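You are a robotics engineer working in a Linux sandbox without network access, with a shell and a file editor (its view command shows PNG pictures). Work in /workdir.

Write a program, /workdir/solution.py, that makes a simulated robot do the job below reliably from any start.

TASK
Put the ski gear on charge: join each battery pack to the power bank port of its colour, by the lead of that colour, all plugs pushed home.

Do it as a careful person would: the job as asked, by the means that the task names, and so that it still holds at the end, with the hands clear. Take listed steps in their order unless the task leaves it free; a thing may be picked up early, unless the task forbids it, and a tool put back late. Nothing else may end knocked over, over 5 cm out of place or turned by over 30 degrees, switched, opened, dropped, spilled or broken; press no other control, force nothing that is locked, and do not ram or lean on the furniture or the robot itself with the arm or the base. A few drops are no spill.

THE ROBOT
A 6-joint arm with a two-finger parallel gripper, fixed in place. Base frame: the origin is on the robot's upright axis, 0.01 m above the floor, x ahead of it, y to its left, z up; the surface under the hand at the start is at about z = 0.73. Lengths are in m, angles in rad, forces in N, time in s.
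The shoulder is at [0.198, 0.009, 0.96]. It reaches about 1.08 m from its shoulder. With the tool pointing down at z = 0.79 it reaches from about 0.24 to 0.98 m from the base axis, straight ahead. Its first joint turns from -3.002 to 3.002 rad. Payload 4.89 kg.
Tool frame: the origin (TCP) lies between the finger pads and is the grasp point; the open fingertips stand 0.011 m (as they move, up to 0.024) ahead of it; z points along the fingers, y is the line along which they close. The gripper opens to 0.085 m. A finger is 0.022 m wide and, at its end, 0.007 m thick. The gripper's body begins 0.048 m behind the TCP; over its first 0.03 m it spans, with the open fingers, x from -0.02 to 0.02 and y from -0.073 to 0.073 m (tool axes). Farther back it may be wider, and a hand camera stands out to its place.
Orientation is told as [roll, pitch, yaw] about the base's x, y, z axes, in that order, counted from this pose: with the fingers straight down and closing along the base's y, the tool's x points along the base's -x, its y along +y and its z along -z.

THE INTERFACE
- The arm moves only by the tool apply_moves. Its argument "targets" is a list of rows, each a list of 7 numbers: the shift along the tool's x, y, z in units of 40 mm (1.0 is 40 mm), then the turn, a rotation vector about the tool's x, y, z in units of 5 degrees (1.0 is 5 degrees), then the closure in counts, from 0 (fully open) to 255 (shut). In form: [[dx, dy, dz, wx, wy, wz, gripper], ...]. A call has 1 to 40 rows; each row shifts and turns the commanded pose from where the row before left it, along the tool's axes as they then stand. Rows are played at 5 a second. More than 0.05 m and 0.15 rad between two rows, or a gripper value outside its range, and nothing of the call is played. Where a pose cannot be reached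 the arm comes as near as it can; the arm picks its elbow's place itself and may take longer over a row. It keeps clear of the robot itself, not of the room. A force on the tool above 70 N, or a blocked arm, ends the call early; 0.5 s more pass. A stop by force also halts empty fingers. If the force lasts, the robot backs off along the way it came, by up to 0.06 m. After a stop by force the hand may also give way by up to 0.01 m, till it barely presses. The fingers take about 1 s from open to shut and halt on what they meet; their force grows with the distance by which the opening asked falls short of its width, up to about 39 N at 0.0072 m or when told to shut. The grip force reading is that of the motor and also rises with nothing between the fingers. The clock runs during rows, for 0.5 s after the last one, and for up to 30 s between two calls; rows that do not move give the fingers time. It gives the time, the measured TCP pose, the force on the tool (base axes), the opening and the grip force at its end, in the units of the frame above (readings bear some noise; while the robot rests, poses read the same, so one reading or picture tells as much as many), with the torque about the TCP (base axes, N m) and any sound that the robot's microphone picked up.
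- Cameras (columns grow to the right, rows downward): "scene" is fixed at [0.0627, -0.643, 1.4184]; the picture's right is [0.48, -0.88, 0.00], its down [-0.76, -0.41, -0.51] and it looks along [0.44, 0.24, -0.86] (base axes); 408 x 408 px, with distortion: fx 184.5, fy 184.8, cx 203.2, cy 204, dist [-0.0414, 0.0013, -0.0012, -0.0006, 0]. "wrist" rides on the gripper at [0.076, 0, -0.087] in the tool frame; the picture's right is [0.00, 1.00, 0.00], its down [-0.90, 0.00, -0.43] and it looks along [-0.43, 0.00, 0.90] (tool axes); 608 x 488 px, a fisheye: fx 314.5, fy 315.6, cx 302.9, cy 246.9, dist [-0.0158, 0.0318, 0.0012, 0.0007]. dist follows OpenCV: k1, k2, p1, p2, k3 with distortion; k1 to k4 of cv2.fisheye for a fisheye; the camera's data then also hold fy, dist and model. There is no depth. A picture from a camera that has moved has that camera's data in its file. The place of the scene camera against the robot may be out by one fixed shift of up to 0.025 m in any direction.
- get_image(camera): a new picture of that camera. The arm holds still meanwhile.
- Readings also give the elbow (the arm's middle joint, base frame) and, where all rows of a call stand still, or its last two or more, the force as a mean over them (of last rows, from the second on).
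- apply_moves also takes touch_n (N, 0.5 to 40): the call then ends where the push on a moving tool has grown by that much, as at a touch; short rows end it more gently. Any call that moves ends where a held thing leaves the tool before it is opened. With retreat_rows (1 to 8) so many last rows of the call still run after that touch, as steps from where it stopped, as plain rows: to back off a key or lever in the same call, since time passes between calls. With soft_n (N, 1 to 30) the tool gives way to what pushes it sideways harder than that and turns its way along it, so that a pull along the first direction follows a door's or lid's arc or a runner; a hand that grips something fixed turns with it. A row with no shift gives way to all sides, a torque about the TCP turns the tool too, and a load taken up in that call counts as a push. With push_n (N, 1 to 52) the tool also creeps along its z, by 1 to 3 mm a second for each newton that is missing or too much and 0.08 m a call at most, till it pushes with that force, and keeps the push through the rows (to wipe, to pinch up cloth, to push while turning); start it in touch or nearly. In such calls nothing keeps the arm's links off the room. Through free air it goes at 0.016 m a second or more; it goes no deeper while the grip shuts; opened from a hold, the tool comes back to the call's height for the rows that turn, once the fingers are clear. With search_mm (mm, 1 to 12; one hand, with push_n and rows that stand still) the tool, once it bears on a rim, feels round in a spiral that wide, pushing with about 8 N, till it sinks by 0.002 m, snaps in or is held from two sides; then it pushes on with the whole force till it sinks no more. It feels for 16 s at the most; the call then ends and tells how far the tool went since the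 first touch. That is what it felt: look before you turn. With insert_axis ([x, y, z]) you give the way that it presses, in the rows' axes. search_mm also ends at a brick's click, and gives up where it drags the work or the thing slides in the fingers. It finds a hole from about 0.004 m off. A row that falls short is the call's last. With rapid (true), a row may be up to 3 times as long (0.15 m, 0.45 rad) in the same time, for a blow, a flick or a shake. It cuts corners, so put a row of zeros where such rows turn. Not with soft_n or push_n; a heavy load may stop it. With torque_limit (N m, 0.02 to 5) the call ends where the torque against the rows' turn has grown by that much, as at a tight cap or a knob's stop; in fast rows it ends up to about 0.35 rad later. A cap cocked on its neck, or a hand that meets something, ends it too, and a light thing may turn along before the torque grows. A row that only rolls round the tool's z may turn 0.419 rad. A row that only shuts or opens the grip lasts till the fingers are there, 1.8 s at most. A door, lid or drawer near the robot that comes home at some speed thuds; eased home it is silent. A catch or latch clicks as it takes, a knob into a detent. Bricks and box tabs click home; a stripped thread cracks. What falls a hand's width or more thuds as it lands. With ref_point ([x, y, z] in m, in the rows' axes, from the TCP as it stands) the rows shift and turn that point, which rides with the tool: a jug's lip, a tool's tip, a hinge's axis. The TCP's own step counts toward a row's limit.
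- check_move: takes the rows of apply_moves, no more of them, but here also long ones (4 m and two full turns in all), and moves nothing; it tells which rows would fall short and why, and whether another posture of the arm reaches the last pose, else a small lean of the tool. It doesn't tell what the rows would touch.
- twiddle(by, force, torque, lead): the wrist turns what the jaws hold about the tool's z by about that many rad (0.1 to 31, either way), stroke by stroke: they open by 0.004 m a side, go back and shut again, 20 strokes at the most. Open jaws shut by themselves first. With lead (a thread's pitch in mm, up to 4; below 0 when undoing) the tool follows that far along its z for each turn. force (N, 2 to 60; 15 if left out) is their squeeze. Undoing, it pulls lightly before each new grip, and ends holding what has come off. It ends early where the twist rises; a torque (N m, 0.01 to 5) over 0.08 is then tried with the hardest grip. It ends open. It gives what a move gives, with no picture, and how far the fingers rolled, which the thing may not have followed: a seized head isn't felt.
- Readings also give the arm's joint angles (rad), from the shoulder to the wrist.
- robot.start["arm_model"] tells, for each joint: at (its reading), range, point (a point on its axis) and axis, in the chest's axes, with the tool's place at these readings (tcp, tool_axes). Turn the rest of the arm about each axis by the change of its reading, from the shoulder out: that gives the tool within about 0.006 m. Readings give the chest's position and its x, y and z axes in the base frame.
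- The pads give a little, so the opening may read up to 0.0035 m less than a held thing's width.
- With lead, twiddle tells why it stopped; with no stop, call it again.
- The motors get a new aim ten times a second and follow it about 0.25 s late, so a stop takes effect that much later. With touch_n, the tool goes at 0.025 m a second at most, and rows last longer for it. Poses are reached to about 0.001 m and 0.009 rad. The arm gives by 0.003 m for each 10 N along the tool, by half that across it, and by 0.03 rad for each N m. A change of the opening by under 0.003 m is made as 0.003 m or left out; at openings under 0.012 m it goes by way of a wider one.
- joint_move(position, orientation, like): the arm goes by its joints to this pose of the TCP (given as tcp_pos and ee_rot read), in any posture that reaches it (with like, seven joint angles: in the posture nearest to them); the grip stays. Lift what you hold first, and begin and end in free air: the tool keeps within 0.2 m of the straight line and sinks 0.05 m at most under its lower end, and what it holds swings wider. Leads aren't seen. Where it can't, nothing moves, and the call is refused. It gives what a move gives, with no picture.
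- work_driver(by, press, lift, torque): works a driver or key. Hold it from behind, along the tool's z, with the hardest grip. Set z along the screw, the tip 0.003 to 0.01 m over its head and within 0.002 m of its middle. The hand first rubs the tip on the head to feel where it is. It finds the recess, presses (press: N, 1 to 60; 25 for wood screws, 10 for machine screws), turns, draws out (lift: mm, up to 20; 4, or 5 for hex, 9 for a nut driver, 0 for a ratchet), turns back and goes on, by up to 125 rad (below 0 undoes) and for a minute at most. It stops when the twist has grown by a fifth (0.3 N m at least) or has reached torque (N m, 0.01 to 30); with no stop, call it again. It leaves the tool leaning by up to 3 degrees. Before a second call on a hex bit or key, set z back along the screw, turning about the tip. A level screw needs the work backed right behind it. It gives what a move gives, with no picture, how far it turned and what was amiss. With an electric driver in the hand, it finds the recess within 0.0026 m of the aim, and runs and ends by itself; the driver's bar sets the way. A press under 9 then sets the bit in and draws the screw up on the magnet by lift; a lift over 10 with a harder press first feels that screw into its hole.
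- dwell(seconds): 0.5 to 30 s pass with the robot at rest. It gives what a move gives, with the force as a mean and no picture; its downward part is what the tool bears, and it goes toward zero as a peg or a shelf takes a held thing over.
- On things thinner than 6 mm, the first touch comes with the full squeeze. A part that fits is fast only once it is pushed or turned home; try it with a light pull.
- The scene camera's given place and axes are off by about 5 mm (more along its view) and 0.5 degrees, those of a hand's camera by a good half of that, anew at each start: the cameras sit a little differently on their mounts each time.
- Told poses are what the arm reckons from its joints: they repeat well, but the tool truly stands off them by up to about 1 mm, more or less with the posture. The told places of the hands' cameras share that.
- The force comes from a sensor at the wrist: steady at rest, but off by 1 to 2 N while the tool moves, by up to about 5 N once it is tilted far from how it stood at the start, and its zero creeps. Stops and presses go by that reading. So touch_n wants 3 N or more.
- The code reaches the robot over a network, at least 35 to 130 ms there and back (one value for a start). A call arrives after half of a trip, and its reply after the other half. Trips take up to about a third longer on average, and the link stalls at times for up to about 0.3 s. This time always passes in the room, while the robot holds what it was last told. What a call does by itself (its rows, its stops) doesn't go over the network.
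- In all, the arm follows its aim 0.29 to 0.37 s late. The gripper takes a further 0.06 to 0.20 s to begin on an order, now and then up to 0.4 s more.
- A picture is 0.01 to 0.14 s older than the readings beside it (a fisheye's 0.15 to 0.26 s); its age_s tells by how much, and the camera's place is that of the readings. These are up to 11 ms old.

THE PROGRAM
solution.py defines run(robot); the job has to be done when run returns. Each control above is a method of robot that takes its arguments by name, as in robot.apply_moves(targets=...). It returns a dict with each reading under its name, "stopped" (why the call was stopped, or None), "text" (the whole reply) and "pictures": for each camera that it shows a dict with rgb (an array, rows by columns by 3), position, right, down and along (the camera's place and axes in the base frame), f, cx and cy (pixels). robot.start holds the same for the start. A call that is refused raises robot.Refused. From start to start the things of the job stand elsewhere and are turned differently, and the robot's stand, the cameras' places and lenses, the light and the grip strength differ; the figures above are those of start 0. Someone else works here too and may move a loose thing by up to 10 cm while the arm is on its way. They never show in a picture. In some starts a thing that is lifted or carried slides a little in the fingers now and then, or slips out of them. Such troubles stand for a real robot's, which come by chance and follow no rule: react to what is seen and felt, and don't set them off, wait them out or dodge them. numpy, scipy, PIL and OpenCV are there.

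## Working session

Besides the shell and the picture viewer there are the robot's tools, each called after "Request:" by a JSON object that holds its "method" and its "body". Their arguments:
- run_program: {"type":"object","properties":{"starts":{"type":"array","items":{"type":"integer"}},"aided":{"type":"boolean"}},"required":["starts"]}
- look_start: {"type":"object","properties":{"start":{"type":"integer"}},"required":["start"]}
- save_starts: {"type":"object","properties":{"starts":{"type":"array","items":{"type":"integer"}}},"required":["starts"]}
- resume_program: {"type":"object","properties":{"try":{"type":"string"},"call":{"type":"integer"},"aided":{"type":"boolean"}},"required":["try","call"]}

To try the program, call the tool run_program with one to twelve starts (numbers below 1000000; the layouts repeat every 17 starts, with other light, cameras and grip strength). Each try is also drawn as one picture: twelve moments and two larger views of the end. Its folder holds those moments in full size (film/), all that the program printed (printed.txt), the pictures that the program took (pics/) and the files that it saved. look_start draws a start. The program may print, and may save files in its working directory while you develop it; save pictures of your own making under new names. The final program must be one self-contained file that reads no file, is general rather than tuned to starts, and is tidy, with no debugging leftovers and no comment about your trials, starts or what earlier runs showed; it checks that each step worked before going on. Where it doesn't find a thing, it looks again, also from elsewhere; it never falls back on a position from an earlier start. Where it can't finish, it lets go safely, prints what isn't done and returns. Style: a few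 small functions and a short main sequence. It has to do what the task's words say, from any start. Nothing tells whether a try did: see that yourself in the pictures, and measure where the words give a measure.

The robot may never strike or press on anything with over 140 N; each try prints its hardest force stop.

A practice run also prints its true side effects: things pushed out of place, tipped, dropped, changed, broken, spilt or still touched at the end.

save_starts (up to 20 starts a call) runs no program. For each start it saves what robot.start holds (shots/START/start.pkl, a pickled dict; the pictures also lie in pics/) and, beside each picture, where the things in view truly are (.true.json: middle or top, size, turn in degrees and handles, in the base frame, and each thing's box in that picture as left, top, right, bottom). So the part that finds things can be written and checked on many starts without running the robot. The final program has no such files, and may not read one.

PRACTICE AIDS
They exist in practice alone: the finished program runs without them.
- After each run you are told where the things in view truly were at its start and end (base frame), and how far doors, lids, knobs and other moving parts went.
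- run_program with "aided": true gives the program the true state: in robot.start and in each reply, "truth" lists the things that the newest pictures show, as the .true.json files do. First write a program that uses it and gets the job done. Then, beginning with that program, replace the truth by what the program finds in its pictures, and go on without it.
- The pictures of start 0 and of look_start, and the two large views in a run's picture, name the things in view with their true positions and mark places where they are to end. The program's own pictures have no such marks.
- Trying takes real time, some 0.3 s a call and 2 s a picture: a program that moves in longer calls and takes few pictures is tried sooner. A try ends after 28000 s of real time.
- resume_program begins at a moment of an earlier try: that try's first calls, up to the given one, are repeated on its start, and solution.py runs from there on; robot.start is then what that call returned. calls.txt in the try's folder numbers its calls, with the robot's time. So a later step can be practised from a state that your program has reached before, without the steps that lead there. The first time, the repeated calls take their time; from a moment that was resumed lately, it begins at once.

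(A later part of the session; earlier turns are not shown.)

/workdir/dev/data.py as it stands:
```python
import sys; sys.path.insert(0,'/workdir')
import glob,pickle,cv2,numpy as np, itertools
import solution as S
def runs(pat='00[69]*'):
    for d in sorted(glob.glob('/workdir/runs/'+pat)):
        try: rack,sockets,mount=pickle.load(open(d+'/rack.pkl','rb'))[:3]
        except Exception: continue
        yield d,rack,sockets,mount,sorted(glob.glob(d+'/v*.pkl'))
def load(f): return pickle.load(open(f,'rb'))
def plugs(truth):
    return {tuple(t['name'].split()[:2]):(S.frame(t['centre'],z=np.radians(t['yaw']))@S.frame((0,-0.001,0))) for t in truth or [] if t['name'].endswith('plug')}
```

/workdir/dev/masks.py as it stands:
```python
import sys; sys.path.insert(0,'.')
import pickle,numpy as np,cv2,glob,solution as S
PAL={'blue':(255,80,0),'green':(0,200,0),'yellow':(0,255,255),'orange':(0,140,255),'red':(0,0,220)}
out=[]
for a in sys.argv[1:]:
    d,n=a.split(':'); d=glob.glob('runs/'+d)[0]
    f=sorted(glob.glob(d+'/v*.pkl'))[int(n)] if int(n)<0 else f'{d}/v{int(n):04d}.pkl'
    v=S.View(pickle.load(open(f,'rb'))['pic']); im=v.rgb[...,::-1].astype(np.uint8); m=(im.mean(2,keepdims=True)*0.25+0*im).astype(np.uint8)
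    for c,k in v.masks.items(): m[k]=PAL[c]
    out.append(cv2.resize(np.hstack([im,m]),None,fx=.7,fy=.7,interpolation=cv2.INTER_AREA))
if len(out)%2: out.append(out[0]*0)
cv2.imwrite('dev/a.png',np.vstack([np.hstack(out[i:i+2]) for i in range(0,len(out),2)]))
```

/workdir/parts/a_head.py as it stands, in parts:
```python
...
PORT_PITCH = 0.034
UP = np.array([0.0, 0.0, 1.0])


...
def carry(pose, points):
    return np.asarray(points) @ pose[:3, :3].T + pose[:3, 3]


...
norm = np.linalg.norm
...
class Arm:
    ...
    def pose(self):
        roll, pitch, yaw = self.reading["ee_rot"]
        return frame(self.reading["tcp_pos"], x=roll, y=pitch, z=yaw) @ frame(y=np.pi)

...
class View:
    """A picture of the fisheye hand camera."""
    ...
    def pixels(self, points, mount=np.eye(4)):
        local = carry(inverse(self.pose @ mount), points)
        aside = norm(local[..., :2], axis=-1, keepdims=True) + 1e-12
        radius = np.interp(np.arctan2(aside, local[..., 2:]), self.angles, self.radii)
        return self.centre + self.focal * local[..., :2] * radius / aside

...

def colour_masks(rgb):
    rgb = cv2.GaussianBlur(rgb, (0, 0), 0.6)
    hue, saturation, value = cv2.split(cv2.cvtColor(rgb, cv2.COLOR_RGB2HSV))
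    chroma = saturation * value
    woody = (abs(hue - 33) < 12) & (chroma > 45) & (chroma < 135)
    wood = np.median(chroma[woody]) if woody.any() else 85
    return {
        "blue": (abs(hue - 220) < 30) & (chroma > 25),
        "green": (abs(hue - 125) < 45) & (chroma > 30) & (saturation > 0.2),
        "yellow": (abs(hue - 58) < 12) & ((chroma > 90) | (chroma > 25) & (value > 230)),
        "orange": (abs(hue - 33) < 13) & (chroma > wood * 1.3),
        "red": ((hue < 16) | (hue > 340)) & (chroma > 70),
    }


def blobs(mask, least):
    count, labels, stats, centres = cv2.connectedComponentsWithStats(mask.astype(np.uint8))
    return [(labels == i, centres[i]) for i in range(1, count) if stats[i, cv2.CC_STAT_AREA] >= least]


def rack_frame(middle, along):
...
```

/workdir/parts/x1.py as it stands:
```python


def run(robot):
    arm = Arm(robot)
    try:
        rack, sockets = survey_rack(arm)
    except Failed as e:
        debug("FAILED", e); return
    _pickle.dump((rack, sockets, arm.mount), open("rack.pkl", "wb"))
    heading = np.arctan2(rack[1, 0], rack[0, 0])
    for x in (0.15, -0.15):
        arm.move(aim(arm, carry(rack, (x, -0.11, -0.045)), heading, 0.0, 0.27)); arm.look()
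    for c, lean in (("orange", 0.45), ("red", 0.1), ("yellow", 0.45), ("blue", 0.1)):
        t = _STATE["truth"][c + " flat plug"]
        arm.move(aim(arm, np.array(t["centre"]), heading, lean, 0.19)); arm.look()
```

View /workdir/dev/a.png

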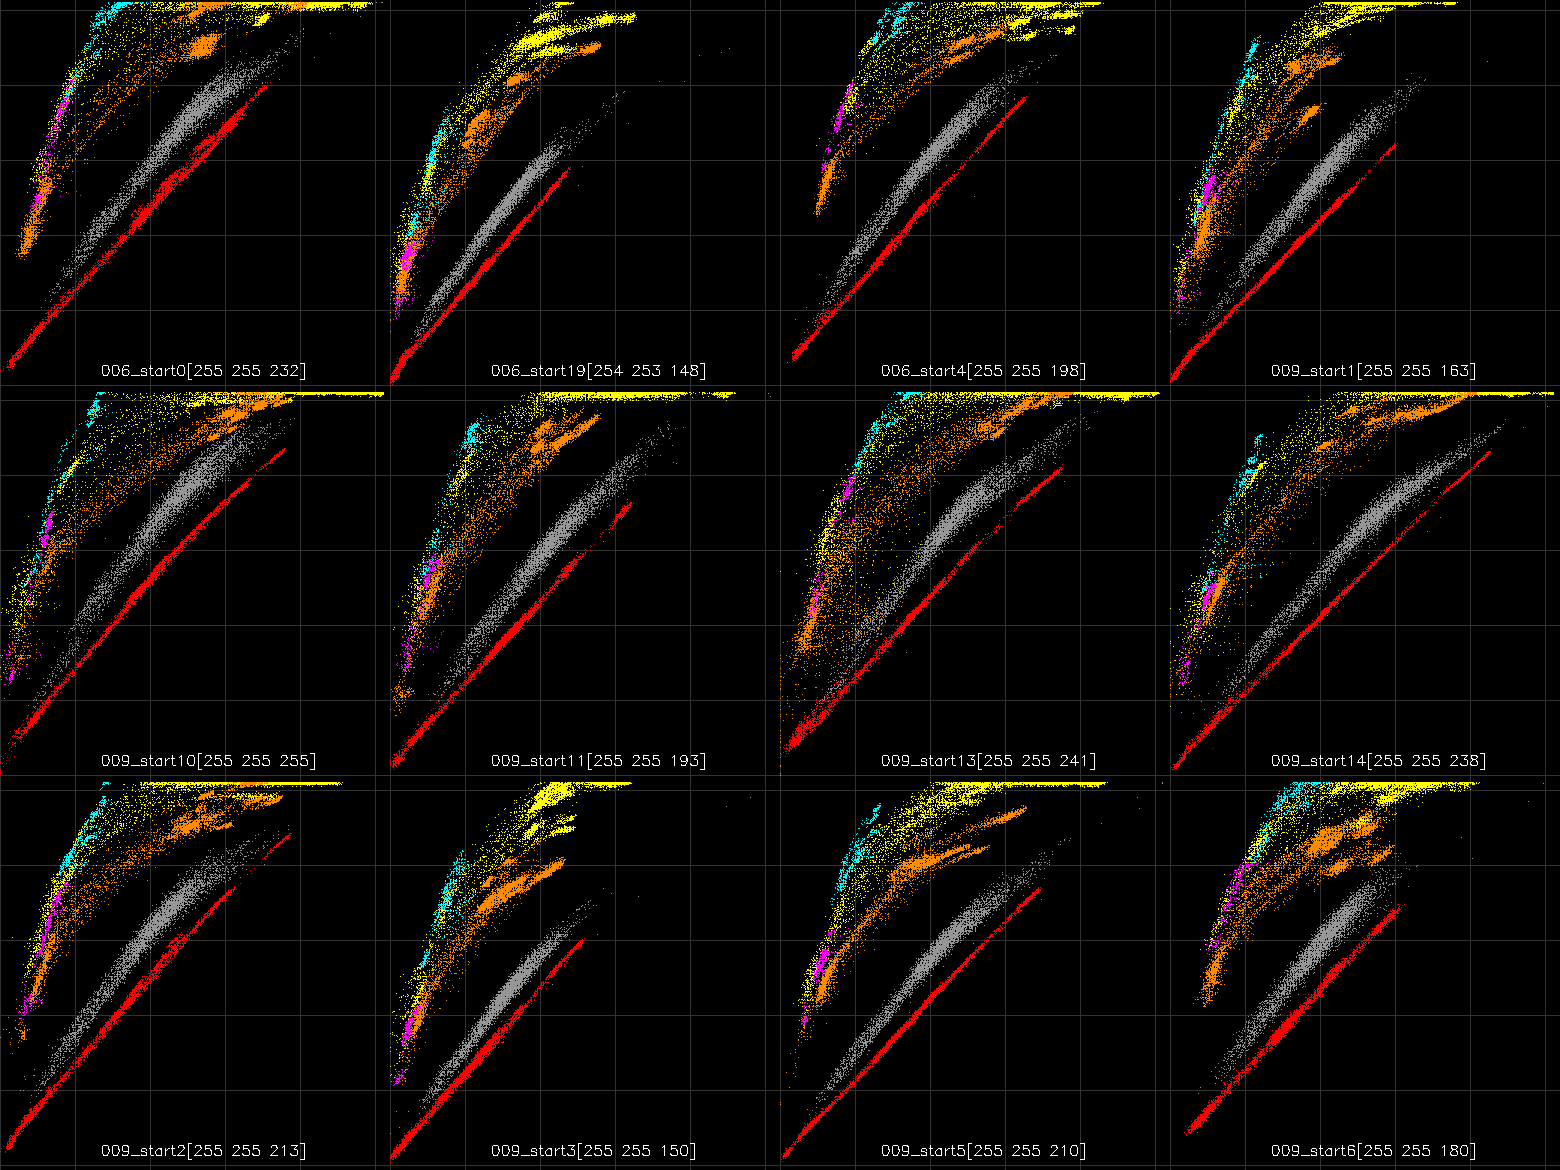

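```bash
cd /workdir/dev && cat > col.py <<'E'
from data import *
out=[]
for d,rack,sockets,mount,fs in runs():
    for f in fs[1:]:
        D={}
        r=load(f); v=S.View(r['pic'],mount)
        for (c,k),P in plugs(r['truth']).items():
            if np.linalg.norm(P[:3,3]-v.pose[:3,3])>0.3: continue
            w=.0085 if k=='flat' else .0065
            px=v.pixels(S.carry(P,np.array(list(itertools.product((-1,1),repeat=3)))*[w-.002,.012,.0035]))
            if px[:,1].max()>285 or px.min()<20 or px[:,0].max()>590: continue
            m=np.zeros(v.rgb.shape[:2],np.uint8); cv2.fillConvexPoly(m,cv2.convexHull(px.round().astype(np.int32)),1)
            D.setdefault(c,[]).append(v.rgb[m>0])
        for (c,k),p in sockets.items():
            if np.linalg.norm(p-v.pose[:3,3])>0.3: continue
            g=np.array([[x,0,z] for x in np.linspace(-.009,.009,12) for z in (-.008,-.007,.007,.008)])
            px=v.pixels(p+g@rack[:3,:3].T)
            if px[:,1].max()>285 or px.min()<20 or px[:,0].max()>590: continue
            px=px.round().astype(int); D.setdefault(c+'S',[]).append(v.rgb[px[:,1],px[:,0]])
        g=np.random.uniform([-.3,-.24,-.045],[.3,-.02,-.045],(3000,3)); px=v.pixels(S.carry(rack,g))
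        px=px[(px[:,1]<285)&(px.min(1)>40)&(px[:,0]<570)].round().astype(int)
        anym=cv2.dilate(np.any(list(v.masks.values()),0).astype(np.uint8),np.ones((11,11)))
        px=px[anym[px[:,1],px[:,0]]==0]
        D['wood']=[v.rgb[px[:,1],px[:,0]]]
        out.append((f,{k:np.concatenate(v) for k,v in D.items()}))
pickle.dump(out,open('/workdir/dev/col.pkl','wb'))
E
python col.py; cat > colplot.py <<'E'
import pickle,numpy as np,cv2
A=pickle.load(open('col.pkl','rb'))
PAL={'wood':(150,150,150),'yellow':(0,255,255),'orange':(0,140,255),'red':(0,0,255),'yellowS':(255,255,0),'orangeS':(255,0,255),'green':(0,200,0),'blue':(255,80,0)}
def lin(v,k=170): return np.where(v<k,v,k+(256-k)*np.arctanh(np.clip((v-k)/(256-k),0,1)))
ds=sorted({f.split('/')[-2] for f,_ in A}); tiles=[]
for d in ds[:12]:
    im=np.zeros((390,390,3),np.uint8)
    for g in np.arange(-1,2,.25):
        cv2.line(im,(int(110+g*190),0),(int(110+g*190),390),(50,50,50) if g else (120,120,120)); cv2.line(im,(0,int(310-g*190)),(390,int(310-g*190)),(50,50,50) if g else (120,120,120))
    for c,col in PAL.items():
      for f,D in A:
        if f.split('/')[-2]!=d or c not in D: continue
        w=lin(np.median(D['wood'],0)); p=lin(D[c]); p=p[np.random.permutation(len(p))[:500]]
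        p=p/w*[1.27,1,0.68]
        x=(110+(p[:,0]-p[:,1])*190).astype(int); y=(310-(p[:,1]-p[:,2])*190).astype(int)
        ok=(x>=0)&(x<390)&(y>=0)&(y<390); im[y[ok],x[ok]]=col
    ws=np.array([np.median(D['wood'],0) for f,D in A if f.split('/')[-2]==d]); w=lin(ws); w/=w[:,1:2]
    print(d,ws[:,1].min(),ws[:,1].max(),w.min(0).round(2),w.max(0).round(2))
    cv2.putText(im,d,(200,15),0,.5,(255,255,255),1); tiles.append(im)
cv2.imwrite('a.png',np.vstack([np.hstack(tiles[i:i+4]) for i in range(0,12,4)]))
E
python colplot.py
```

```text
006_start0 155.0 191.0 [1.17 1.   0.67] [1.25 1.   0.73]
006_start19 97.0 144.0 [1.25 1.   0.6 ] [1.38 1.   0.66]
006_start4 132.0 180.0 [1.23 1.   0.62] [1.31 1.   0.67]
009_start1 117.0 170.0 [1.13 1.   0.68] [1.24 1.   0.74]
009_start10 148.0 227.0 [1.27 1.   0.6 ] [1.67 1.   0.72]
009_start11 139.0 194.0 [1.29 1.   0.66] [1.36 1.   0.73]
009_start13 153.0 227.0 [1.2  1.   0.65] [1.34 1.   0.78]
009_start14 148.0 187.0 [1.12 1.   0.75] [1.19 1.   0.82]
009_start2 nan nan [nan nan nan] [nan nan nan]
009_start3 95.0 127.0 [1.3  1.   0.65] [1.4  1.   0.69]
009_start5 125.0 160.0 [1.27 1.   0.7 ] [1.36 1.   0.75]
009_start6 123.0 167.0 [1.24 1.   0.65] [1.32 1.   0.7 ]
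numpy/_core/fromnumeric.py:3860: RuntimeWarning: Mean of empty slice.
  return _methods._mean(a, axis=axis, dtype=dtype,
numpy/_core/_methods.py:136: RuntimeWarning: invalid value encountered in divide
  ret = um.true_divide(
```

View /workdir/dev/a.png

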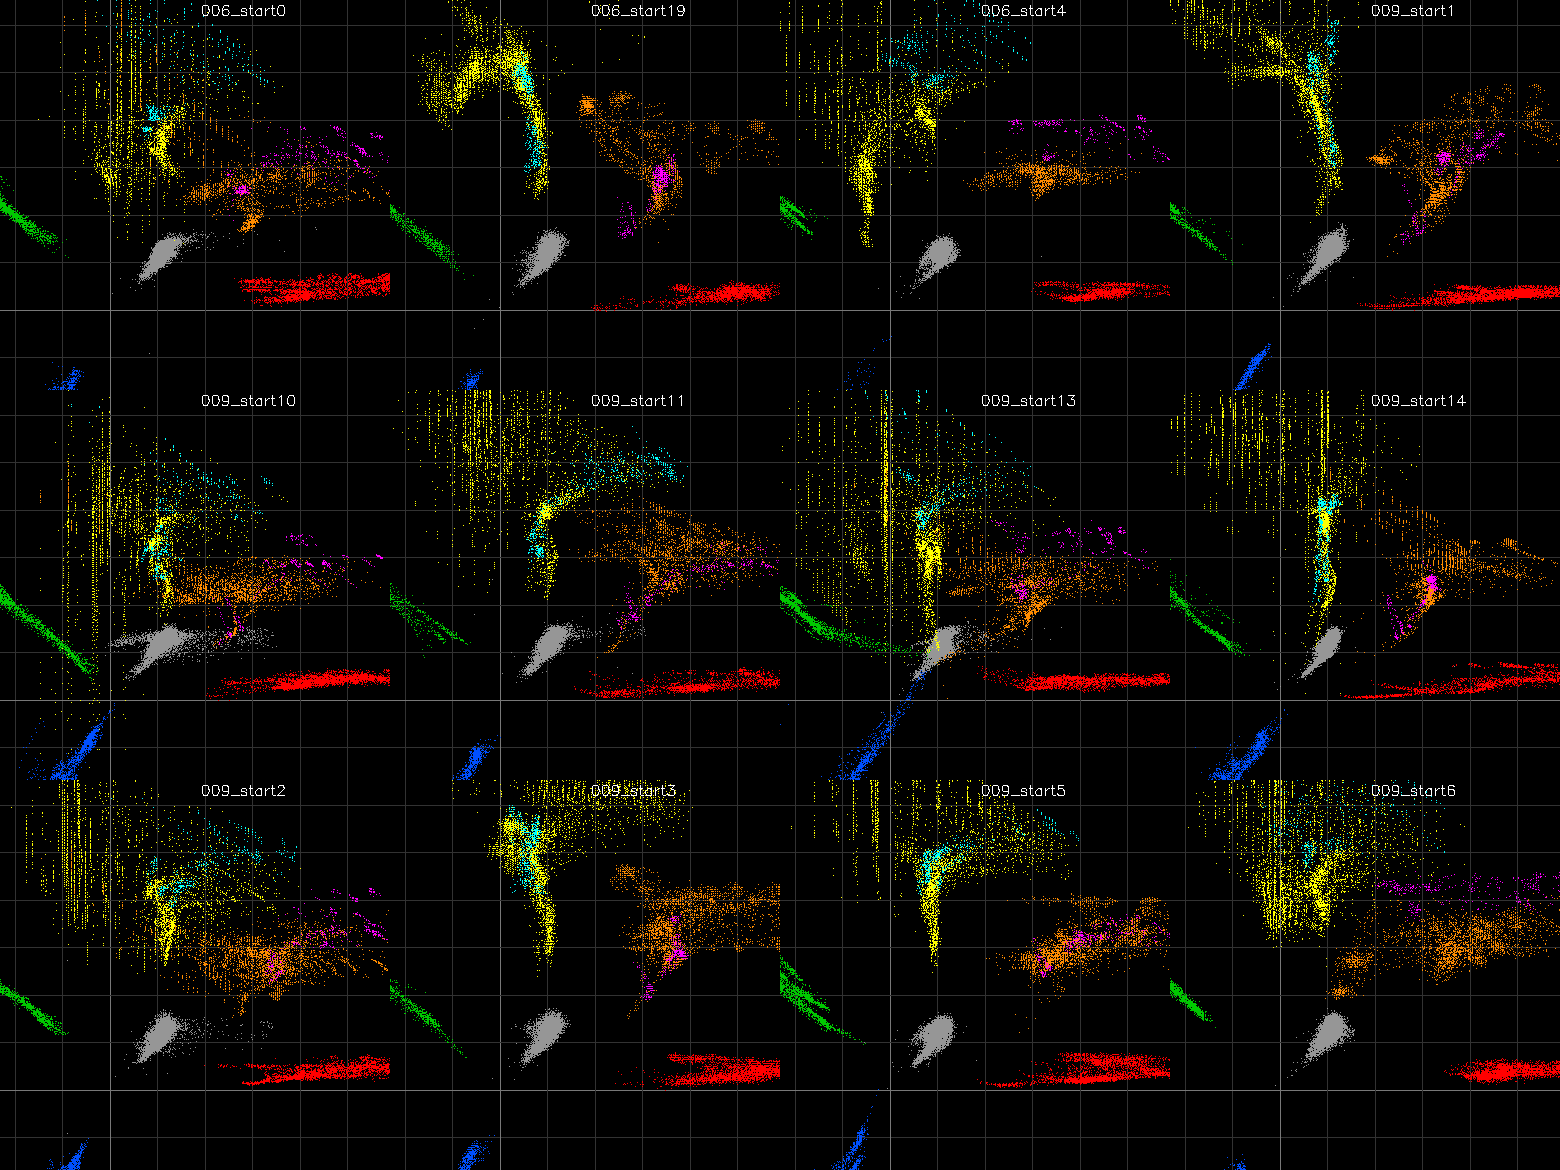

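```bash
cd /workdir && python - <<'E'
import re
s=open('parts/a_head.py').read()
a=s.index('def colour_masks'); b=s.index('def blobs')
s=s[:a]+'''def colour_masks(rgb):
    """Undo the camera's squeeze of the highlights, then judge each pixel against the wooden table."""
    hue, saturation, value = cv2.split(cv2.cvtColor(rgb, cv2.COLOR_RGB2HSV))
    woody = (abs(hue - 33) < 12) & (abs(saturation - 0.43) < 0.2) & (value > 90)
    light = cv2.GaussianBlur(np.minimum(rgb, 170) + 86 * np.arctanh(np.maximum(rgb - 170, 0) / 86), (0, 0), 0.5)
    wood = np.median(light[woody], axis=0) if woody.any() else 150 * WOOD
    red, green, blue = np.moveaxis(light / wood * WOOD, 2, 0)
    redness, yellowness = red - green, green - blue
    warm = (yellowness > 0.47) | (yellowness > 0.22) & (blue < 0.42 * green) | (rgb[..., 1] > 253) & (rgb[..., 2] < 250)
    yellow = np.where(rgb[..., 0] > 251, (yellowness > 1.15) | (rgb[..., 1] > 252), redness < 0.12 + 0.25 * yellowness)
    return {
        "blue": (yellowness < -0.06) & (redness < 0),
        "green": (redness < -0.03) & (yellowness > 0.1) & (yellowness < 0.4 - redness) & (rgb[..., 0] < 235),
        "yellow": warm & yellow & (red > 0.8 * green),
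        "orange": warm & ~yellow & (green > 0.35 * red),
        "red": (redness > 0.25 + yellowness) & (yellowness < 0.25) & ~warm,
    }


'''+s[b:]
s=s.replace('UP = np.array([0.0, 0.0, 1.0])','UP = np.array([0.0, 0.0, 1.0])\nWOOD = np.array([1.27, 1.0, 0.68])')
open('parts/a_head.py','w').write(s)
E
cat parts/a_head.py parts/x1.py parts/z_debug.py > solution.py
ls runs/007_start4/*.pkl | sed 's/.*v0*//;s/.pkl//' | tr '\n' ' '
python dev/masks.py 009_start13:-5 009_start13:-4 009_start10:-4 009_start10:-3 009_start10:8 009_start9:8 009_start14:-3 009_start3:8
```

```text
runs/007_start4/rack 1 4 6 8 10 12 14 16 18 20 23 28 30 33 37 40 45 47 50 54 57 62 64 67 71 74 79 81 84 88 91 96 98 101 105 108 113 115 118 122 125 130 132 135 139 142 147 149 152 156 159 164 166 169 173 176 181 183 186 190 
```

View /workdir/dev/a.png

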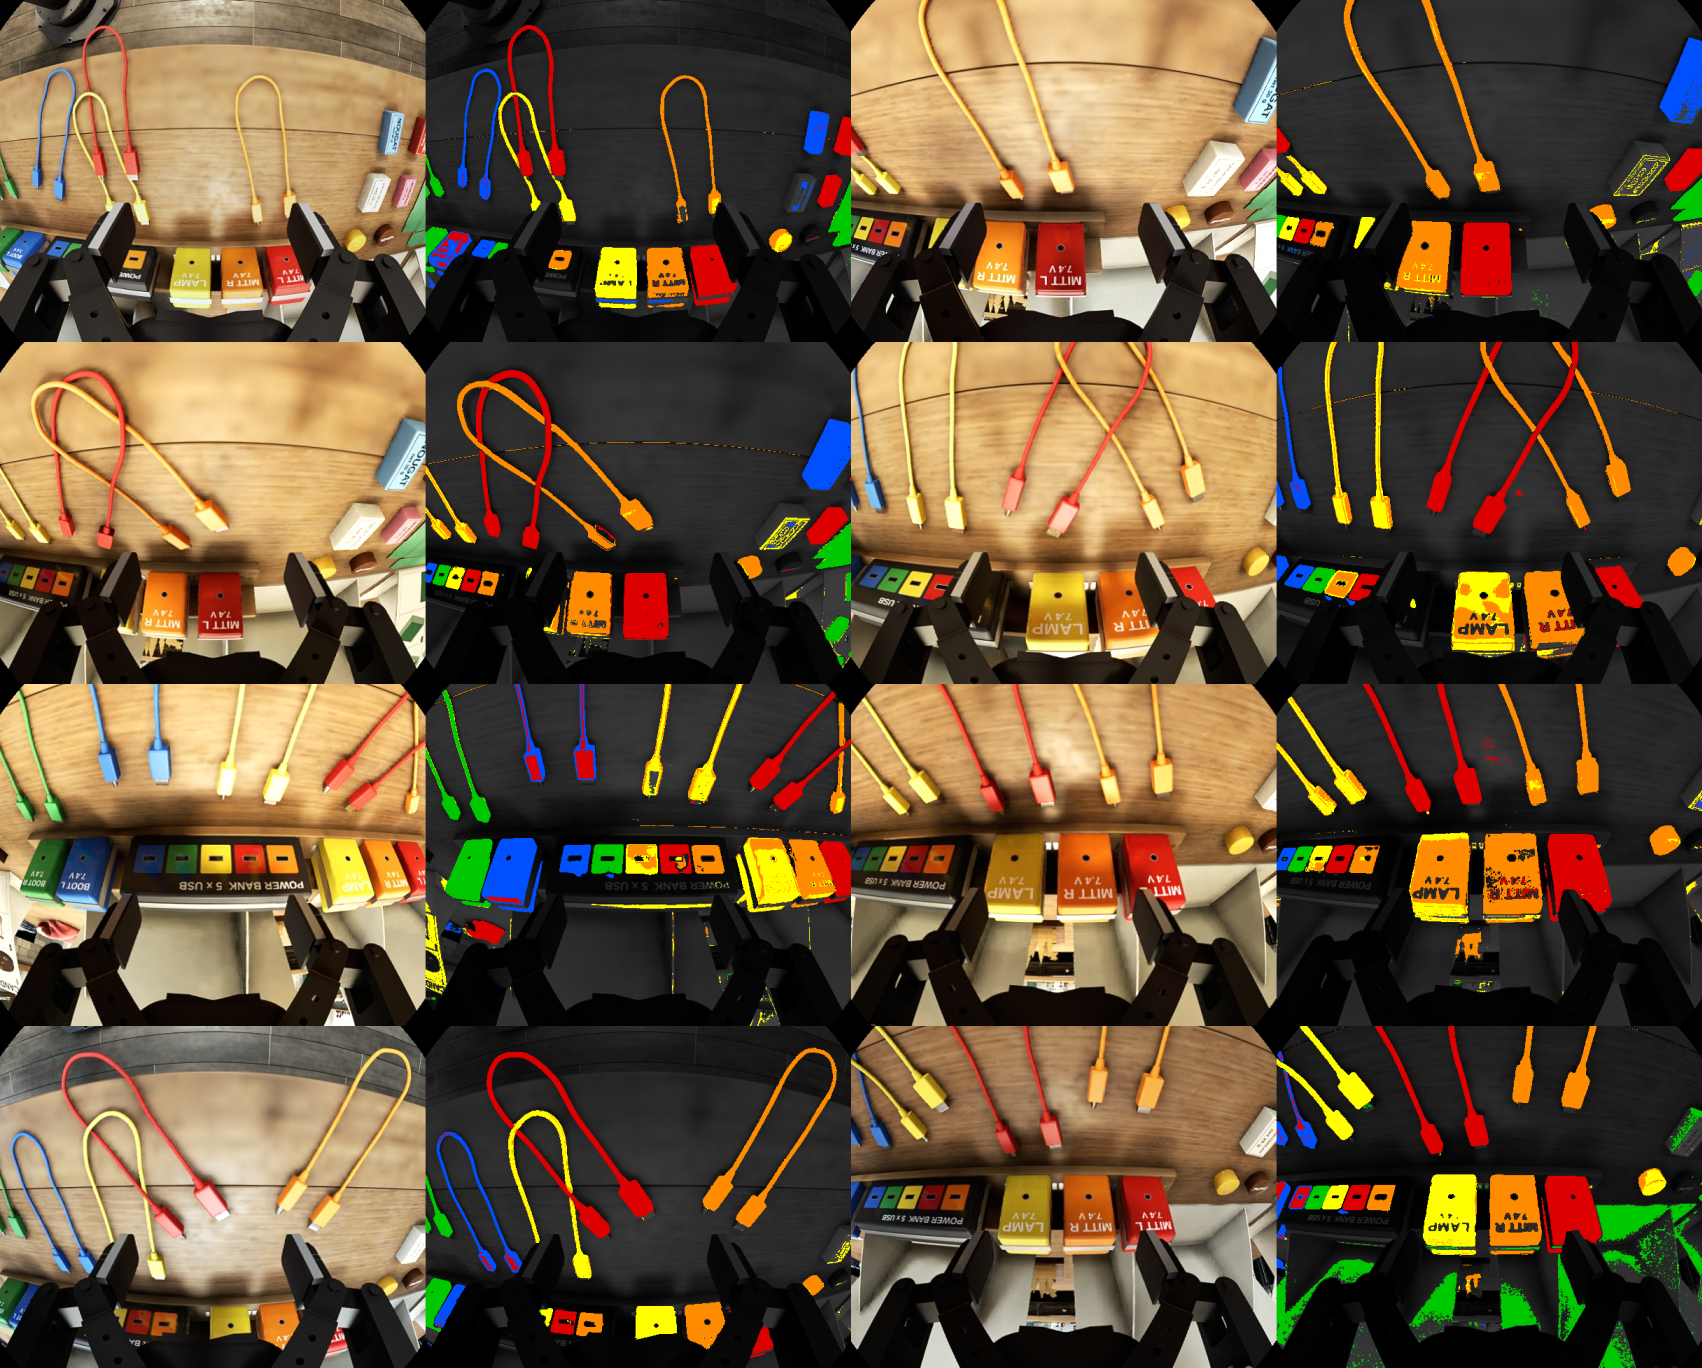

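```bash
cd /workdir/dev && cat > colstat.py <<'E'
import pickle,numpy as np,cv2
np.set_printoptions(precision=2,suppress=True,linewidth=200)
A=pickle.load(open('col.pkl','rb'))
def lin(v,k=170): return np.where(v<k,v,k+(256-k)*np.arctanh(np.clip((v-k)/(256-k),0,1)))
X={}
for f,D in A:
    if len(D['wood'])<50 or 'start13' in f and f.endswith('04.pkl'): continue
    w=lin(np.median(D['wood'],0))
    for c,p in D.items():
        q=lin(p)/w[1]
        X.setdefault(c,[]).append(np.c_[p,q,lin(p)/w*[1.27,1,.68]])
for c,x in sorted(X.items()):
    x=np.concatenate(x).astype(np.float32)
    for clip in (0,1):
        y=x[(x[:,:3].max(1)>248)==clip]
        if len(y)<100: continue
        h,s,v=cv2.cvtColor(y[None,:,3:6],cv2.COLOR_RGB2HSV)[0].T; h=(h+30)%360-30
        pc=lambda a:np.percentile(a,[0.5,5,50,95,99.5])
        print(f'{c:8s}',clip,f'{len(y):6d}','hue',pc(h).round(),'sat',pc(s),'chroma',pc(s*v),'yel',pc(y[:,7]-y[:,8]))
E
python colstat.py
```

```text
blue     0 100248 hue [209. 212. 217. 223. 230.] sat [0.24 0.41 0.65 0.86 0.94] chroma [0.15 0.38 0.95 1.37 1.53] yel [-0.99 -0.86 -0.61 -0.26 -0.12]
blue     1  59359 hue [180. 217. 223. 228. 232.] sat [0.32 0.42 0.61 0.73 0.77] chroma [0.64 0.89 1.37 1.88 2.23] yel [-1.56 -1.4  -0.97 -0.55 -0.03]
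blueS    0   6576 hue [209. 213. 219. 224. 227.] sat [0.53 0.66 0.78 0.86 0.95] chroma [0.19 0.37 0.91 1.43 1.56] yel [-1.02 -0.92 -0.6  -0.28 -0.16]
green    0  86696 hue [ 95. 112. 124. 138. 142.] sat [0.22 0.31 0.49 0.71 0.85] chroma [0.24 0.34 0.65 0.9  0.97] yel [0.24 0.33 0.6  0.76 0.82]
green    1   6015 hue [ 99. 108. 122. 130. 134.] sat [0.33 0.39 0.49 0.6  0.62] chroma [0.66 0.79 1.07 1.37 1.49] yel [0.69 0.78 1.05 1.3  1.37]
greenS   0   6432 hue [ 93. 103. 121. 132. 158.] sat [0.51 0.56 0.63 0.73 0.83] chroma [0.25 0.3  0.58 0.82 0.91] yel [0.15 0.28 0.55 0.76 0.82]
orange   0  28006 hue [17. 22. 27. 38. 40.] sat [0.44 0.55 0.87 0.95 0.99] chroma [0.71 0.96 1.51 2.06 2.22] yel [0.22 0.41 0.68 1.09 1.16]
orange   1  51102 hue [17. 21. 27. 60. 64.] sat [0.48 0.53 0.69 0.86 0.92] chroma [0.97 1.13 1.67 2.45 2.84] yel [0.51 0.56 0.77 1.17 1.55]
orangeS  0   3701 hue [20. 21. 26. 34. 39.] sat [0.81 0.85 0.92 0.96 0.98] chroma [0.86 1.03 1.59 1.9  2.1 ] yel [0.33 0.39 0.69 0.99 1.09]
orangeS  1   2827 hue [17. 18. 23. 30. 32.] sat [0.84 0.87 0.91 0.94 0.95] chroma [1.65 1.79 2.16 2.57 2.74] yel [0.61 0.65 0.82 1.06 1.13]
red      0  82434 hue [ 1.  2.  4.  8. 11.] sat [0.45 0.56 0.79 0.95 1.  ] chroma [0.43 0.75 1.22 1.65 1.85] yel [0.01 0.04 0.08 0.14 0.17]
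red      1  70408 hue [ 1.  1.  4.  9. 12.] sat [0.45 0.51 0.73 0.82 0.86] chroma [0.89 1.12 1.68 2.2  2.35] yel [0.06 0.08 0.11 0.17 0.19]
redS     0   5988 hue [-6.  2.  4. 11. 19.] sat [0.81 0.86 0.91 0.96 0.98] chroma [0.59 0.82 1.32 1.65 1.93] yel [-0.06  0.05  0.09  0.22  0.35]
redS     1    300 hue [ 2.  2.  4.  9. 12.] sat [0.86 0.87 0.9  0.94 0.95] chroma [1.47 1.56 2.07 2.3  2.69] yel [0.07 0.08 0.12 0.31 0.36]
wood     0 150436 hue [25. 27. 32. 37. 42.] sat [0.19 0.3  0.47 0.6  0.68] chroma [0.22 0.33 0.58 0.77 0.88] yel [0.14 0.21 0.31 0.36 0.39]
wood     1   2564 hue [ 0. 17. 21. 26. 64.] sat [0.   0.43 0.57 0.65 0.67] chroma [0.   0.74 1.02 1.32 1.45] yel [-0.09  0.25  0.33  0.37  0.46]
yellow   0  58771 hue [37. 41. 50. 68. 76.] sat [0.26 0.41 0.73 0.91 0.97] chroma [0.5  0.71 1.23 1.64 1.8 ] yel [0.36 0.57 1.01 1.39 1.53]
yellow   1 121195 hue [ 0. 38. 60. 81. 98.] sat [0.   0.31 0.57 0.74 0.82] chroma [0.   0.66 1.43 2.21 2.55] yel [-0.2   0.56  1.32  1.95  2.25]
yellowS  0   5103 hue [37. 41. 49. 56. 60.] sat [0.66 0.73 0.81 0.89 0.93] chroma [0.7  0.94 1.36 1.68 1.76] yel [0.57 0.66 1.09 1.4  1.5 ]
yellowS  1   3057 hue [31. 33. 42. 60. 69.] sat [0.72 0.75 0.82 0.88 0.89] chroma [1.44 1.59 1.91 2.36 2.53] yel [0.98 1.1  1.36 1.93 2.19]
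```

```bash
cd /workdir && python - <<'E'
import re
s=open('parts/a_head.py').read()
a=s.index('def colour_masks'); b=s.index('def blobs')
s=s[:a]+'''def colour_masks(rgb):
    """Undo the camera's squeeze of the highlights, then judge each pixel against the wooden table."""
    light = blur(np.minimum(rgb, 170) + 86 * np.arctanh(np.maximum(rgb - 170, 0) / 86), 0.5)
    hue, saturation, value = cv2.split(cv2.cvtColor(light, cv2.COLOR_RGB2HSV))
    woody = (abs(hue - 31) < 13) & (abs(saturation - 0.47) < 0.18) & (value > 90)
    wood = np.median(light[woody] if woody.any() else light.reshape(-1, 3), axis=0) + 1
    chroma = saturation * value / wood[1]
    yellowness = light[..., 1] / wood[1] - 0.68 * light[..., 2] / wood[2]
    glare = rgb[..., 0] > 248
    warm = ((abs(hue - 51) < 36) | glare) & ((yellowness > 0.46) | (saturation > 0.76) & (chroma > 0.55) & ~glare)
    yellow = blur(warm * np.where(glare, 0.3 * (yellowness - 1.1), np.clip((hue - 39) / 8, -1, 1)), 2) > 0
    return {
        "blue": (abs(hue - 215) < 36) & (chroma > 0.16) & (saturation > 0.2),
        "green": (abs(hue - 126) < 39) & (chroma > 0.2) & (saturation > 0.22) & ~glare,
        "yellow": warm & yellow,
        "orange": warm & ~yellow,
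        "red": (abs(hue - 178) > 163) & (chroma > 0.45) & (saturation > 0.4) & ~warm,
    }


def blur(image, sigma):
    return cv2.GaussianBlur(image.astype(np.float32), (0, 0), sigma)


'''+s[b:]
s=s.replace('\nWOOD = np.array([1.27, 1.0, 0.68])','')
open('parts/a_head.py','w').write(s)
E
cat parts/a_head.py parts/x1.py parts/z_debug.py > solution.py
python dev/masks.py 009_start13:-5 009_start10:-4 009_start10:8 009_start9:8 '007*:96' '007*:115' '007*:132' '007*:186'
```

```text
(no output)
```

View /workdir/dev/a.png

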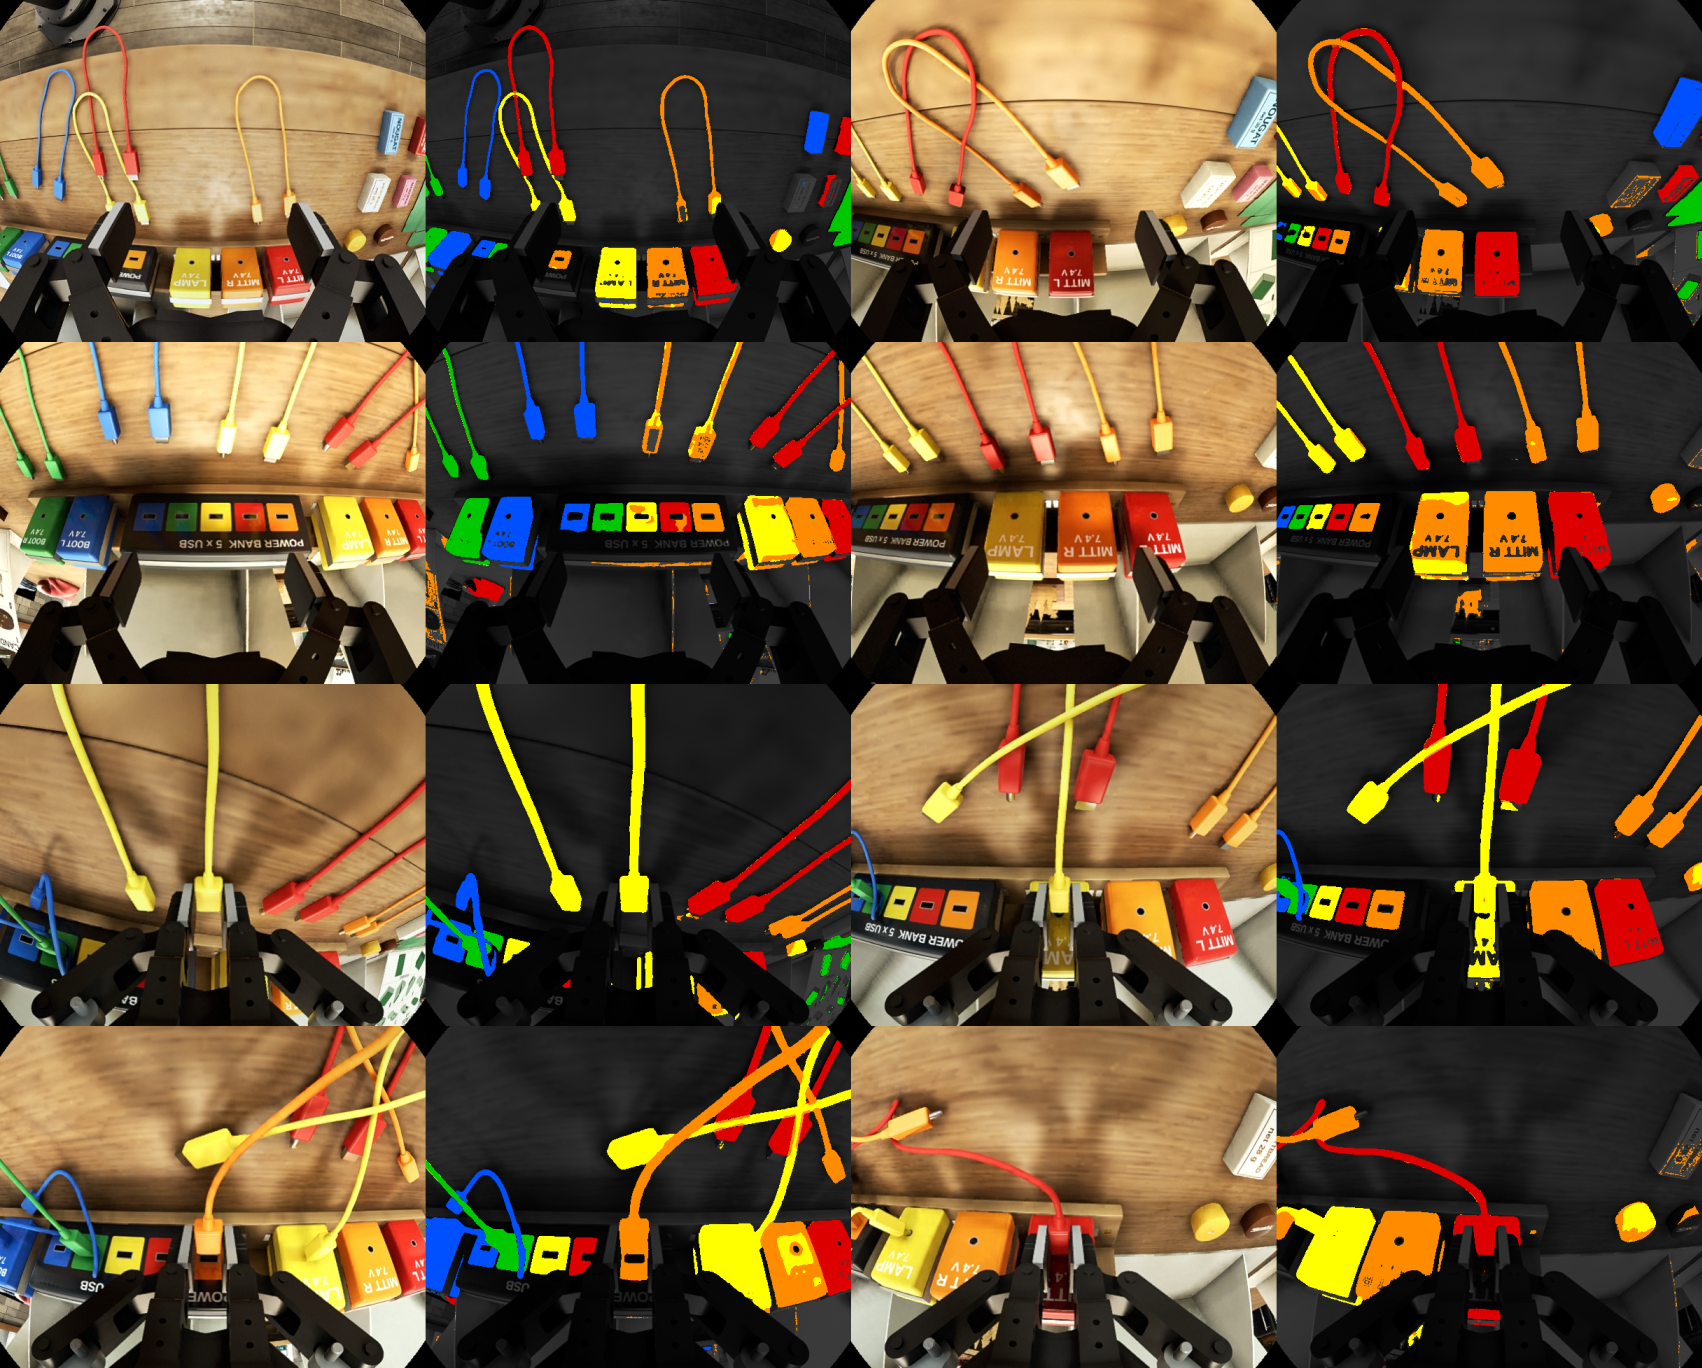

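```bash
cd /workdir/dev && cat > colfit.py <<'E'
import pickle,numpy as np,cv2
from scipy.optimize import minimize
np.set_printoptions(precision=3,suppress=True,linewidth=200)
A=pickle.load(open('col.pkl','rb'))
def lin(v,k=170): return np.where(v<k,v,k+(256-k)*np.arctanh(np.clip((v-k)/(256-k),0,1)))
X=[];Y=[];G=[];names=[]
for f,D in A:
    if len(D['wood'])<50 or f.endswith('04.pkl'): continue
    w=lin(np.median(D['wood'],0))
    for c,p in D.items():
        if c[0] not in 'yo': continue
        p=p[np.random.permutation(len(p))[:200]]
        X.append(np.c_[p/255,lin(p)/w,np.tile(w/255,(len(p),1))]); Y.append(np.full(len(p),1 if c[0]=='y' else -1)); G.append(np.full(len(p),len(names))); names.append((f[14:],c))
X=np.concatenate(X);Y=np.concatenate(Y);G=np.concatenate(G)
r,g,b,R,Gn,B,wr,wg,wb=X.T
for nm,F in {'raw':[r,g,b],'norm':[R,Gn,B],'both':[r,g,b,R,Gn,B],'raw+w':[r,g,b,wr,wg,wb],'rg,G':[r,g,Gn],'rg,G,B':[r,g,Gn,B],'r-g,G-B':[r-g,Gn-.68*B],'r,g,yel':[r,g,Gn-.68*B],'r,g,yel,w':[r,g,Gn-.68*B,wr/wg]}.items():
    F=np.c_[np.array(F).T,np.ones(len(Y))]
    f=lambda w:(np.logaddexp(0,-Y*(F@w)).mean(), -(F*(Y/(1+np.exp(np.clip(Y*(F@w),-50,50))))[:,None]).mean(0))
    w=minimize(f,np.zeros(F.shape[1]),jac=True).x
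    s=np.tanh(F@w/2)*Y; m=np.bincount(G,s)/np.bincount(G)
    print(nm,w,'err',(s<0).mean().round(4),'worst',np.sort(m)[:6],[names[i] for i in np.argsort(m)[:3]])
E
python colfit.py
```

```text
raw [-74.386  54.39   -9.075  28.705] err 0.0723 worst [-0.485 -0.372 -0.351 -0.198 -0.191 -0.156] [('009_start2/v0028.pkl', 'orange'), ('009_start2/v0014.pkl', 'yellowS'), ('009_start9/v0028.pkl', 'orange')]
norm [-10.133  12.746  -4.043   0.62 ] err 0.0486 worst [-0.456 -0.331 -0.182 -0.142 -0.044 -0.034] [('009_start2/v0028.pkl', 'orange'), ('009_start10/v0012.pkl', 'orange'), ('009_start10/v0020.pkl', 'yellowS')]
both [-35.95   28.682 -13.415  -6.536   7.465   0.789  13.58 ] err 0.0384 worst [-0.442 -0.237 -0.223 -0.076  0.025  0.07 ] [('009_start2/v0028.pkl', 'orange'), ('009_start10/v0012.pkl', 'orange'), ('009_start9/v0028.pkl', 'orange')]
raw+w [-76.16   55.099  -8.328  16.905 -32.086  12.464  30.552] err 0.0664 worst [-0.585 -0.359 -0.289 -0.259 -0.247 -0.133] [('009_start2/v0028.pkl', 'orange'), ('009_start9/v0028.pkl', 'orange'), ('009_start10/v0016.pkl', 'yellowS')]
rg,G [-45.481  24.315   1.689  20.264] err 0.1056 worst [-0.668 -0.649 -0.546 -0.391 -0.363 -0.361] [('009_start2/v0014.pkl', 'yellowS'), ('009_start9/v0012.pkl', 'yellowS'), ('009_start10/v0016.pkl', 'yellowS')]
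rg,G,B [-50.823  29.573   4.345  -3.267  19.967] err 0.0662 worst [-0.473 -0.444 -0.35  -0.322 -0.174 -0.159] [('009_start10/v0016.pkl', 'yellowS'), ('009_start10/v0012.pkl', 'yellow'), ('009_start2/v0028.pkl', 'orange')]
r-g,G-B [-15.636   3.472  -0.832] err 0.1291 worst [-0.681 -0.637 -0.564 -0.48  -0.371 -0.316] [('009_start9/v0008.pkl', 'yellowS'), ('009_start9/v0014.pkl', 'yellowS'), ('009_start10/v0016.pkl', 'yellowS')]
r,g,yel [-49.708  28.046   4.66   19.592] err 0.0662 worst [-0.524 -0.42  -0.342 -0.333 -0.211 -0.146] [('009_start10/v0016.pkl', 'yellowS'), ('009_start10/v0012.pkl', 'yellow'), ('009_start2/v0014.pkl', 'yellowS')]
r,g,yel,w [-54.234  30.993   4.609   8.899   9.815] err 0.0607 worst [-0.534 -0.496 -0.263 -0.229 -0.185 -0.143] [('009_start10/v0016.pkl', 'yellowS'), ('009_start2/v0028.pkl', 'orange'), ('009_start9/v0028.pkl', 'orange')]
```

```bash
cd /workdir/dev && python - <<'E'
exec(open('colfit.py').read().split('for nm,F')[0])
def fit(F,sel):
    F=np.c_[np.array(F).T,np.ones(len(Y))]; Fs=F[sel];Ys=Y[sel]
    f=lambda w:(np.logaddexp(0,-Ys*(Fs@w)).mean(), -(Fs*(Ys/(1+np.exp(np.clip(Ys*(Fs@w),-50,50))))[:,None]).mean(0))
    w=minimize(f,np.zeros(F.shape[1]),jac=True).x; print(w,sel.mean().round(2),((Fs@w)*Ys<0).mean().round(4)); return F@w
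u=1.27*R-Gn; v=Gn-.68*B
for t in (235,242,248):
    gl=r*255>t
    a=fit([u,v],~gl); fit([u,v],gl); fit([v,g],gl); b2=fit([u,v,wg],gl);fit([u,v,wg,g,b],gl)
    for k in (0.2,1):
        s=np.where(gl,k*np.tanh(b2/2),np.tanh(a/2))*Y; m=np.bincount(G,s)/np.bincount(G,abs(s))
        print(' ',t,k,np.sort(m)[:6],[names[i] for i in np.argsort(m)[:3]])
E
```

```text
[-68.352   9.854  17.297] 0.29 0.0042
[-5.866  5.076 -1.631] 0.71 0.0542
[  4.7    19.28  -21.526] 0.71 0.095
[-5.926  4.992 -0.83  -1.016] 0.71 0.0551
[-6.366  1.386 -9.088 19.882 -6.944 -7.124] 0.71 0.0467
  235 0.2 [-0.51  -0.473 -0.427 -0.266 -0.075  0.012] [('009_start10/v0020.pkl', 'yellowS'), ('009_start9/v0012.pkl', 'yellowS'), ('009_start2/v0028.pkl', 'orange')]
  235 1 [-0.51  -0.473 -0.427 -0.309 -0.146 -0.011] [('009_start10/v0020.pkl', 'yellowS'), ('009_start9/v0012.pkl', 'yellowS'), ('009_start2/v0028.pkl', 'orange')]
[-68.367  11.068  16.308] 0.37 0.0044
[-5.459  4.891 -1.642] 0.63 0.0568
[  4.366  23.099 -25.075] 0.63 0.0896
[-5.73   4.61  -3.139  0.692] 0.63 0.0577
[ -5.803   1.467 -10.51   20.098  -5.926  -7.34 ] 0.63 0.0531
  242 0.2 [-0.638 -0.485 -0.395 -0.227  0.087  0.094] [('009_start10/v0020.pkl', 'yellowS'), ('009_start9/v0012.pkl', 'yellowS'), ('009_start2/v0028.pkl', 'orange')]
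  242 1 [-0.638 -0.485 -0.395 -0.298 -0.116 -0.01 ] [('009_start10/v0020.pkl', 'yellowS'), ('009_start9/v0012.pkl', 'yellowS'), ('009_start2/v0028.pkl', 'orange')]
[-58.689  13.256  11.689] 0.44 0.007
[-5.045  4.548 -1.521] 0.56 0.0631
[  4.072  26.625 -28.404] 0.56 0.0877
[-5.425  4.174 -4.177  1.621] 0.56 0.0634
[ -5.165   1.478 -10.995  20.445  -4.972  -8.204] 0.56 0.0615
  248 0.2 [-0.686 -0.471 -0.097 -0.081  0.055  0.155] [('009_start10/v0020.pkl', 'yellowS'), ('009_start9/v0012.pkl', 'yellowS'), ('009_start2/v0028.pkl', 'orange')]
  248 1 [-0.686 -0.471 -0.37  -0.266 -0.109 -0.081] [('009_start10/v0020.pkl', 'yellowS'), ('009_start9/v0012.pkl', 'yellowS'), ('009_start2/v0028.pkl', 'orange')]
```

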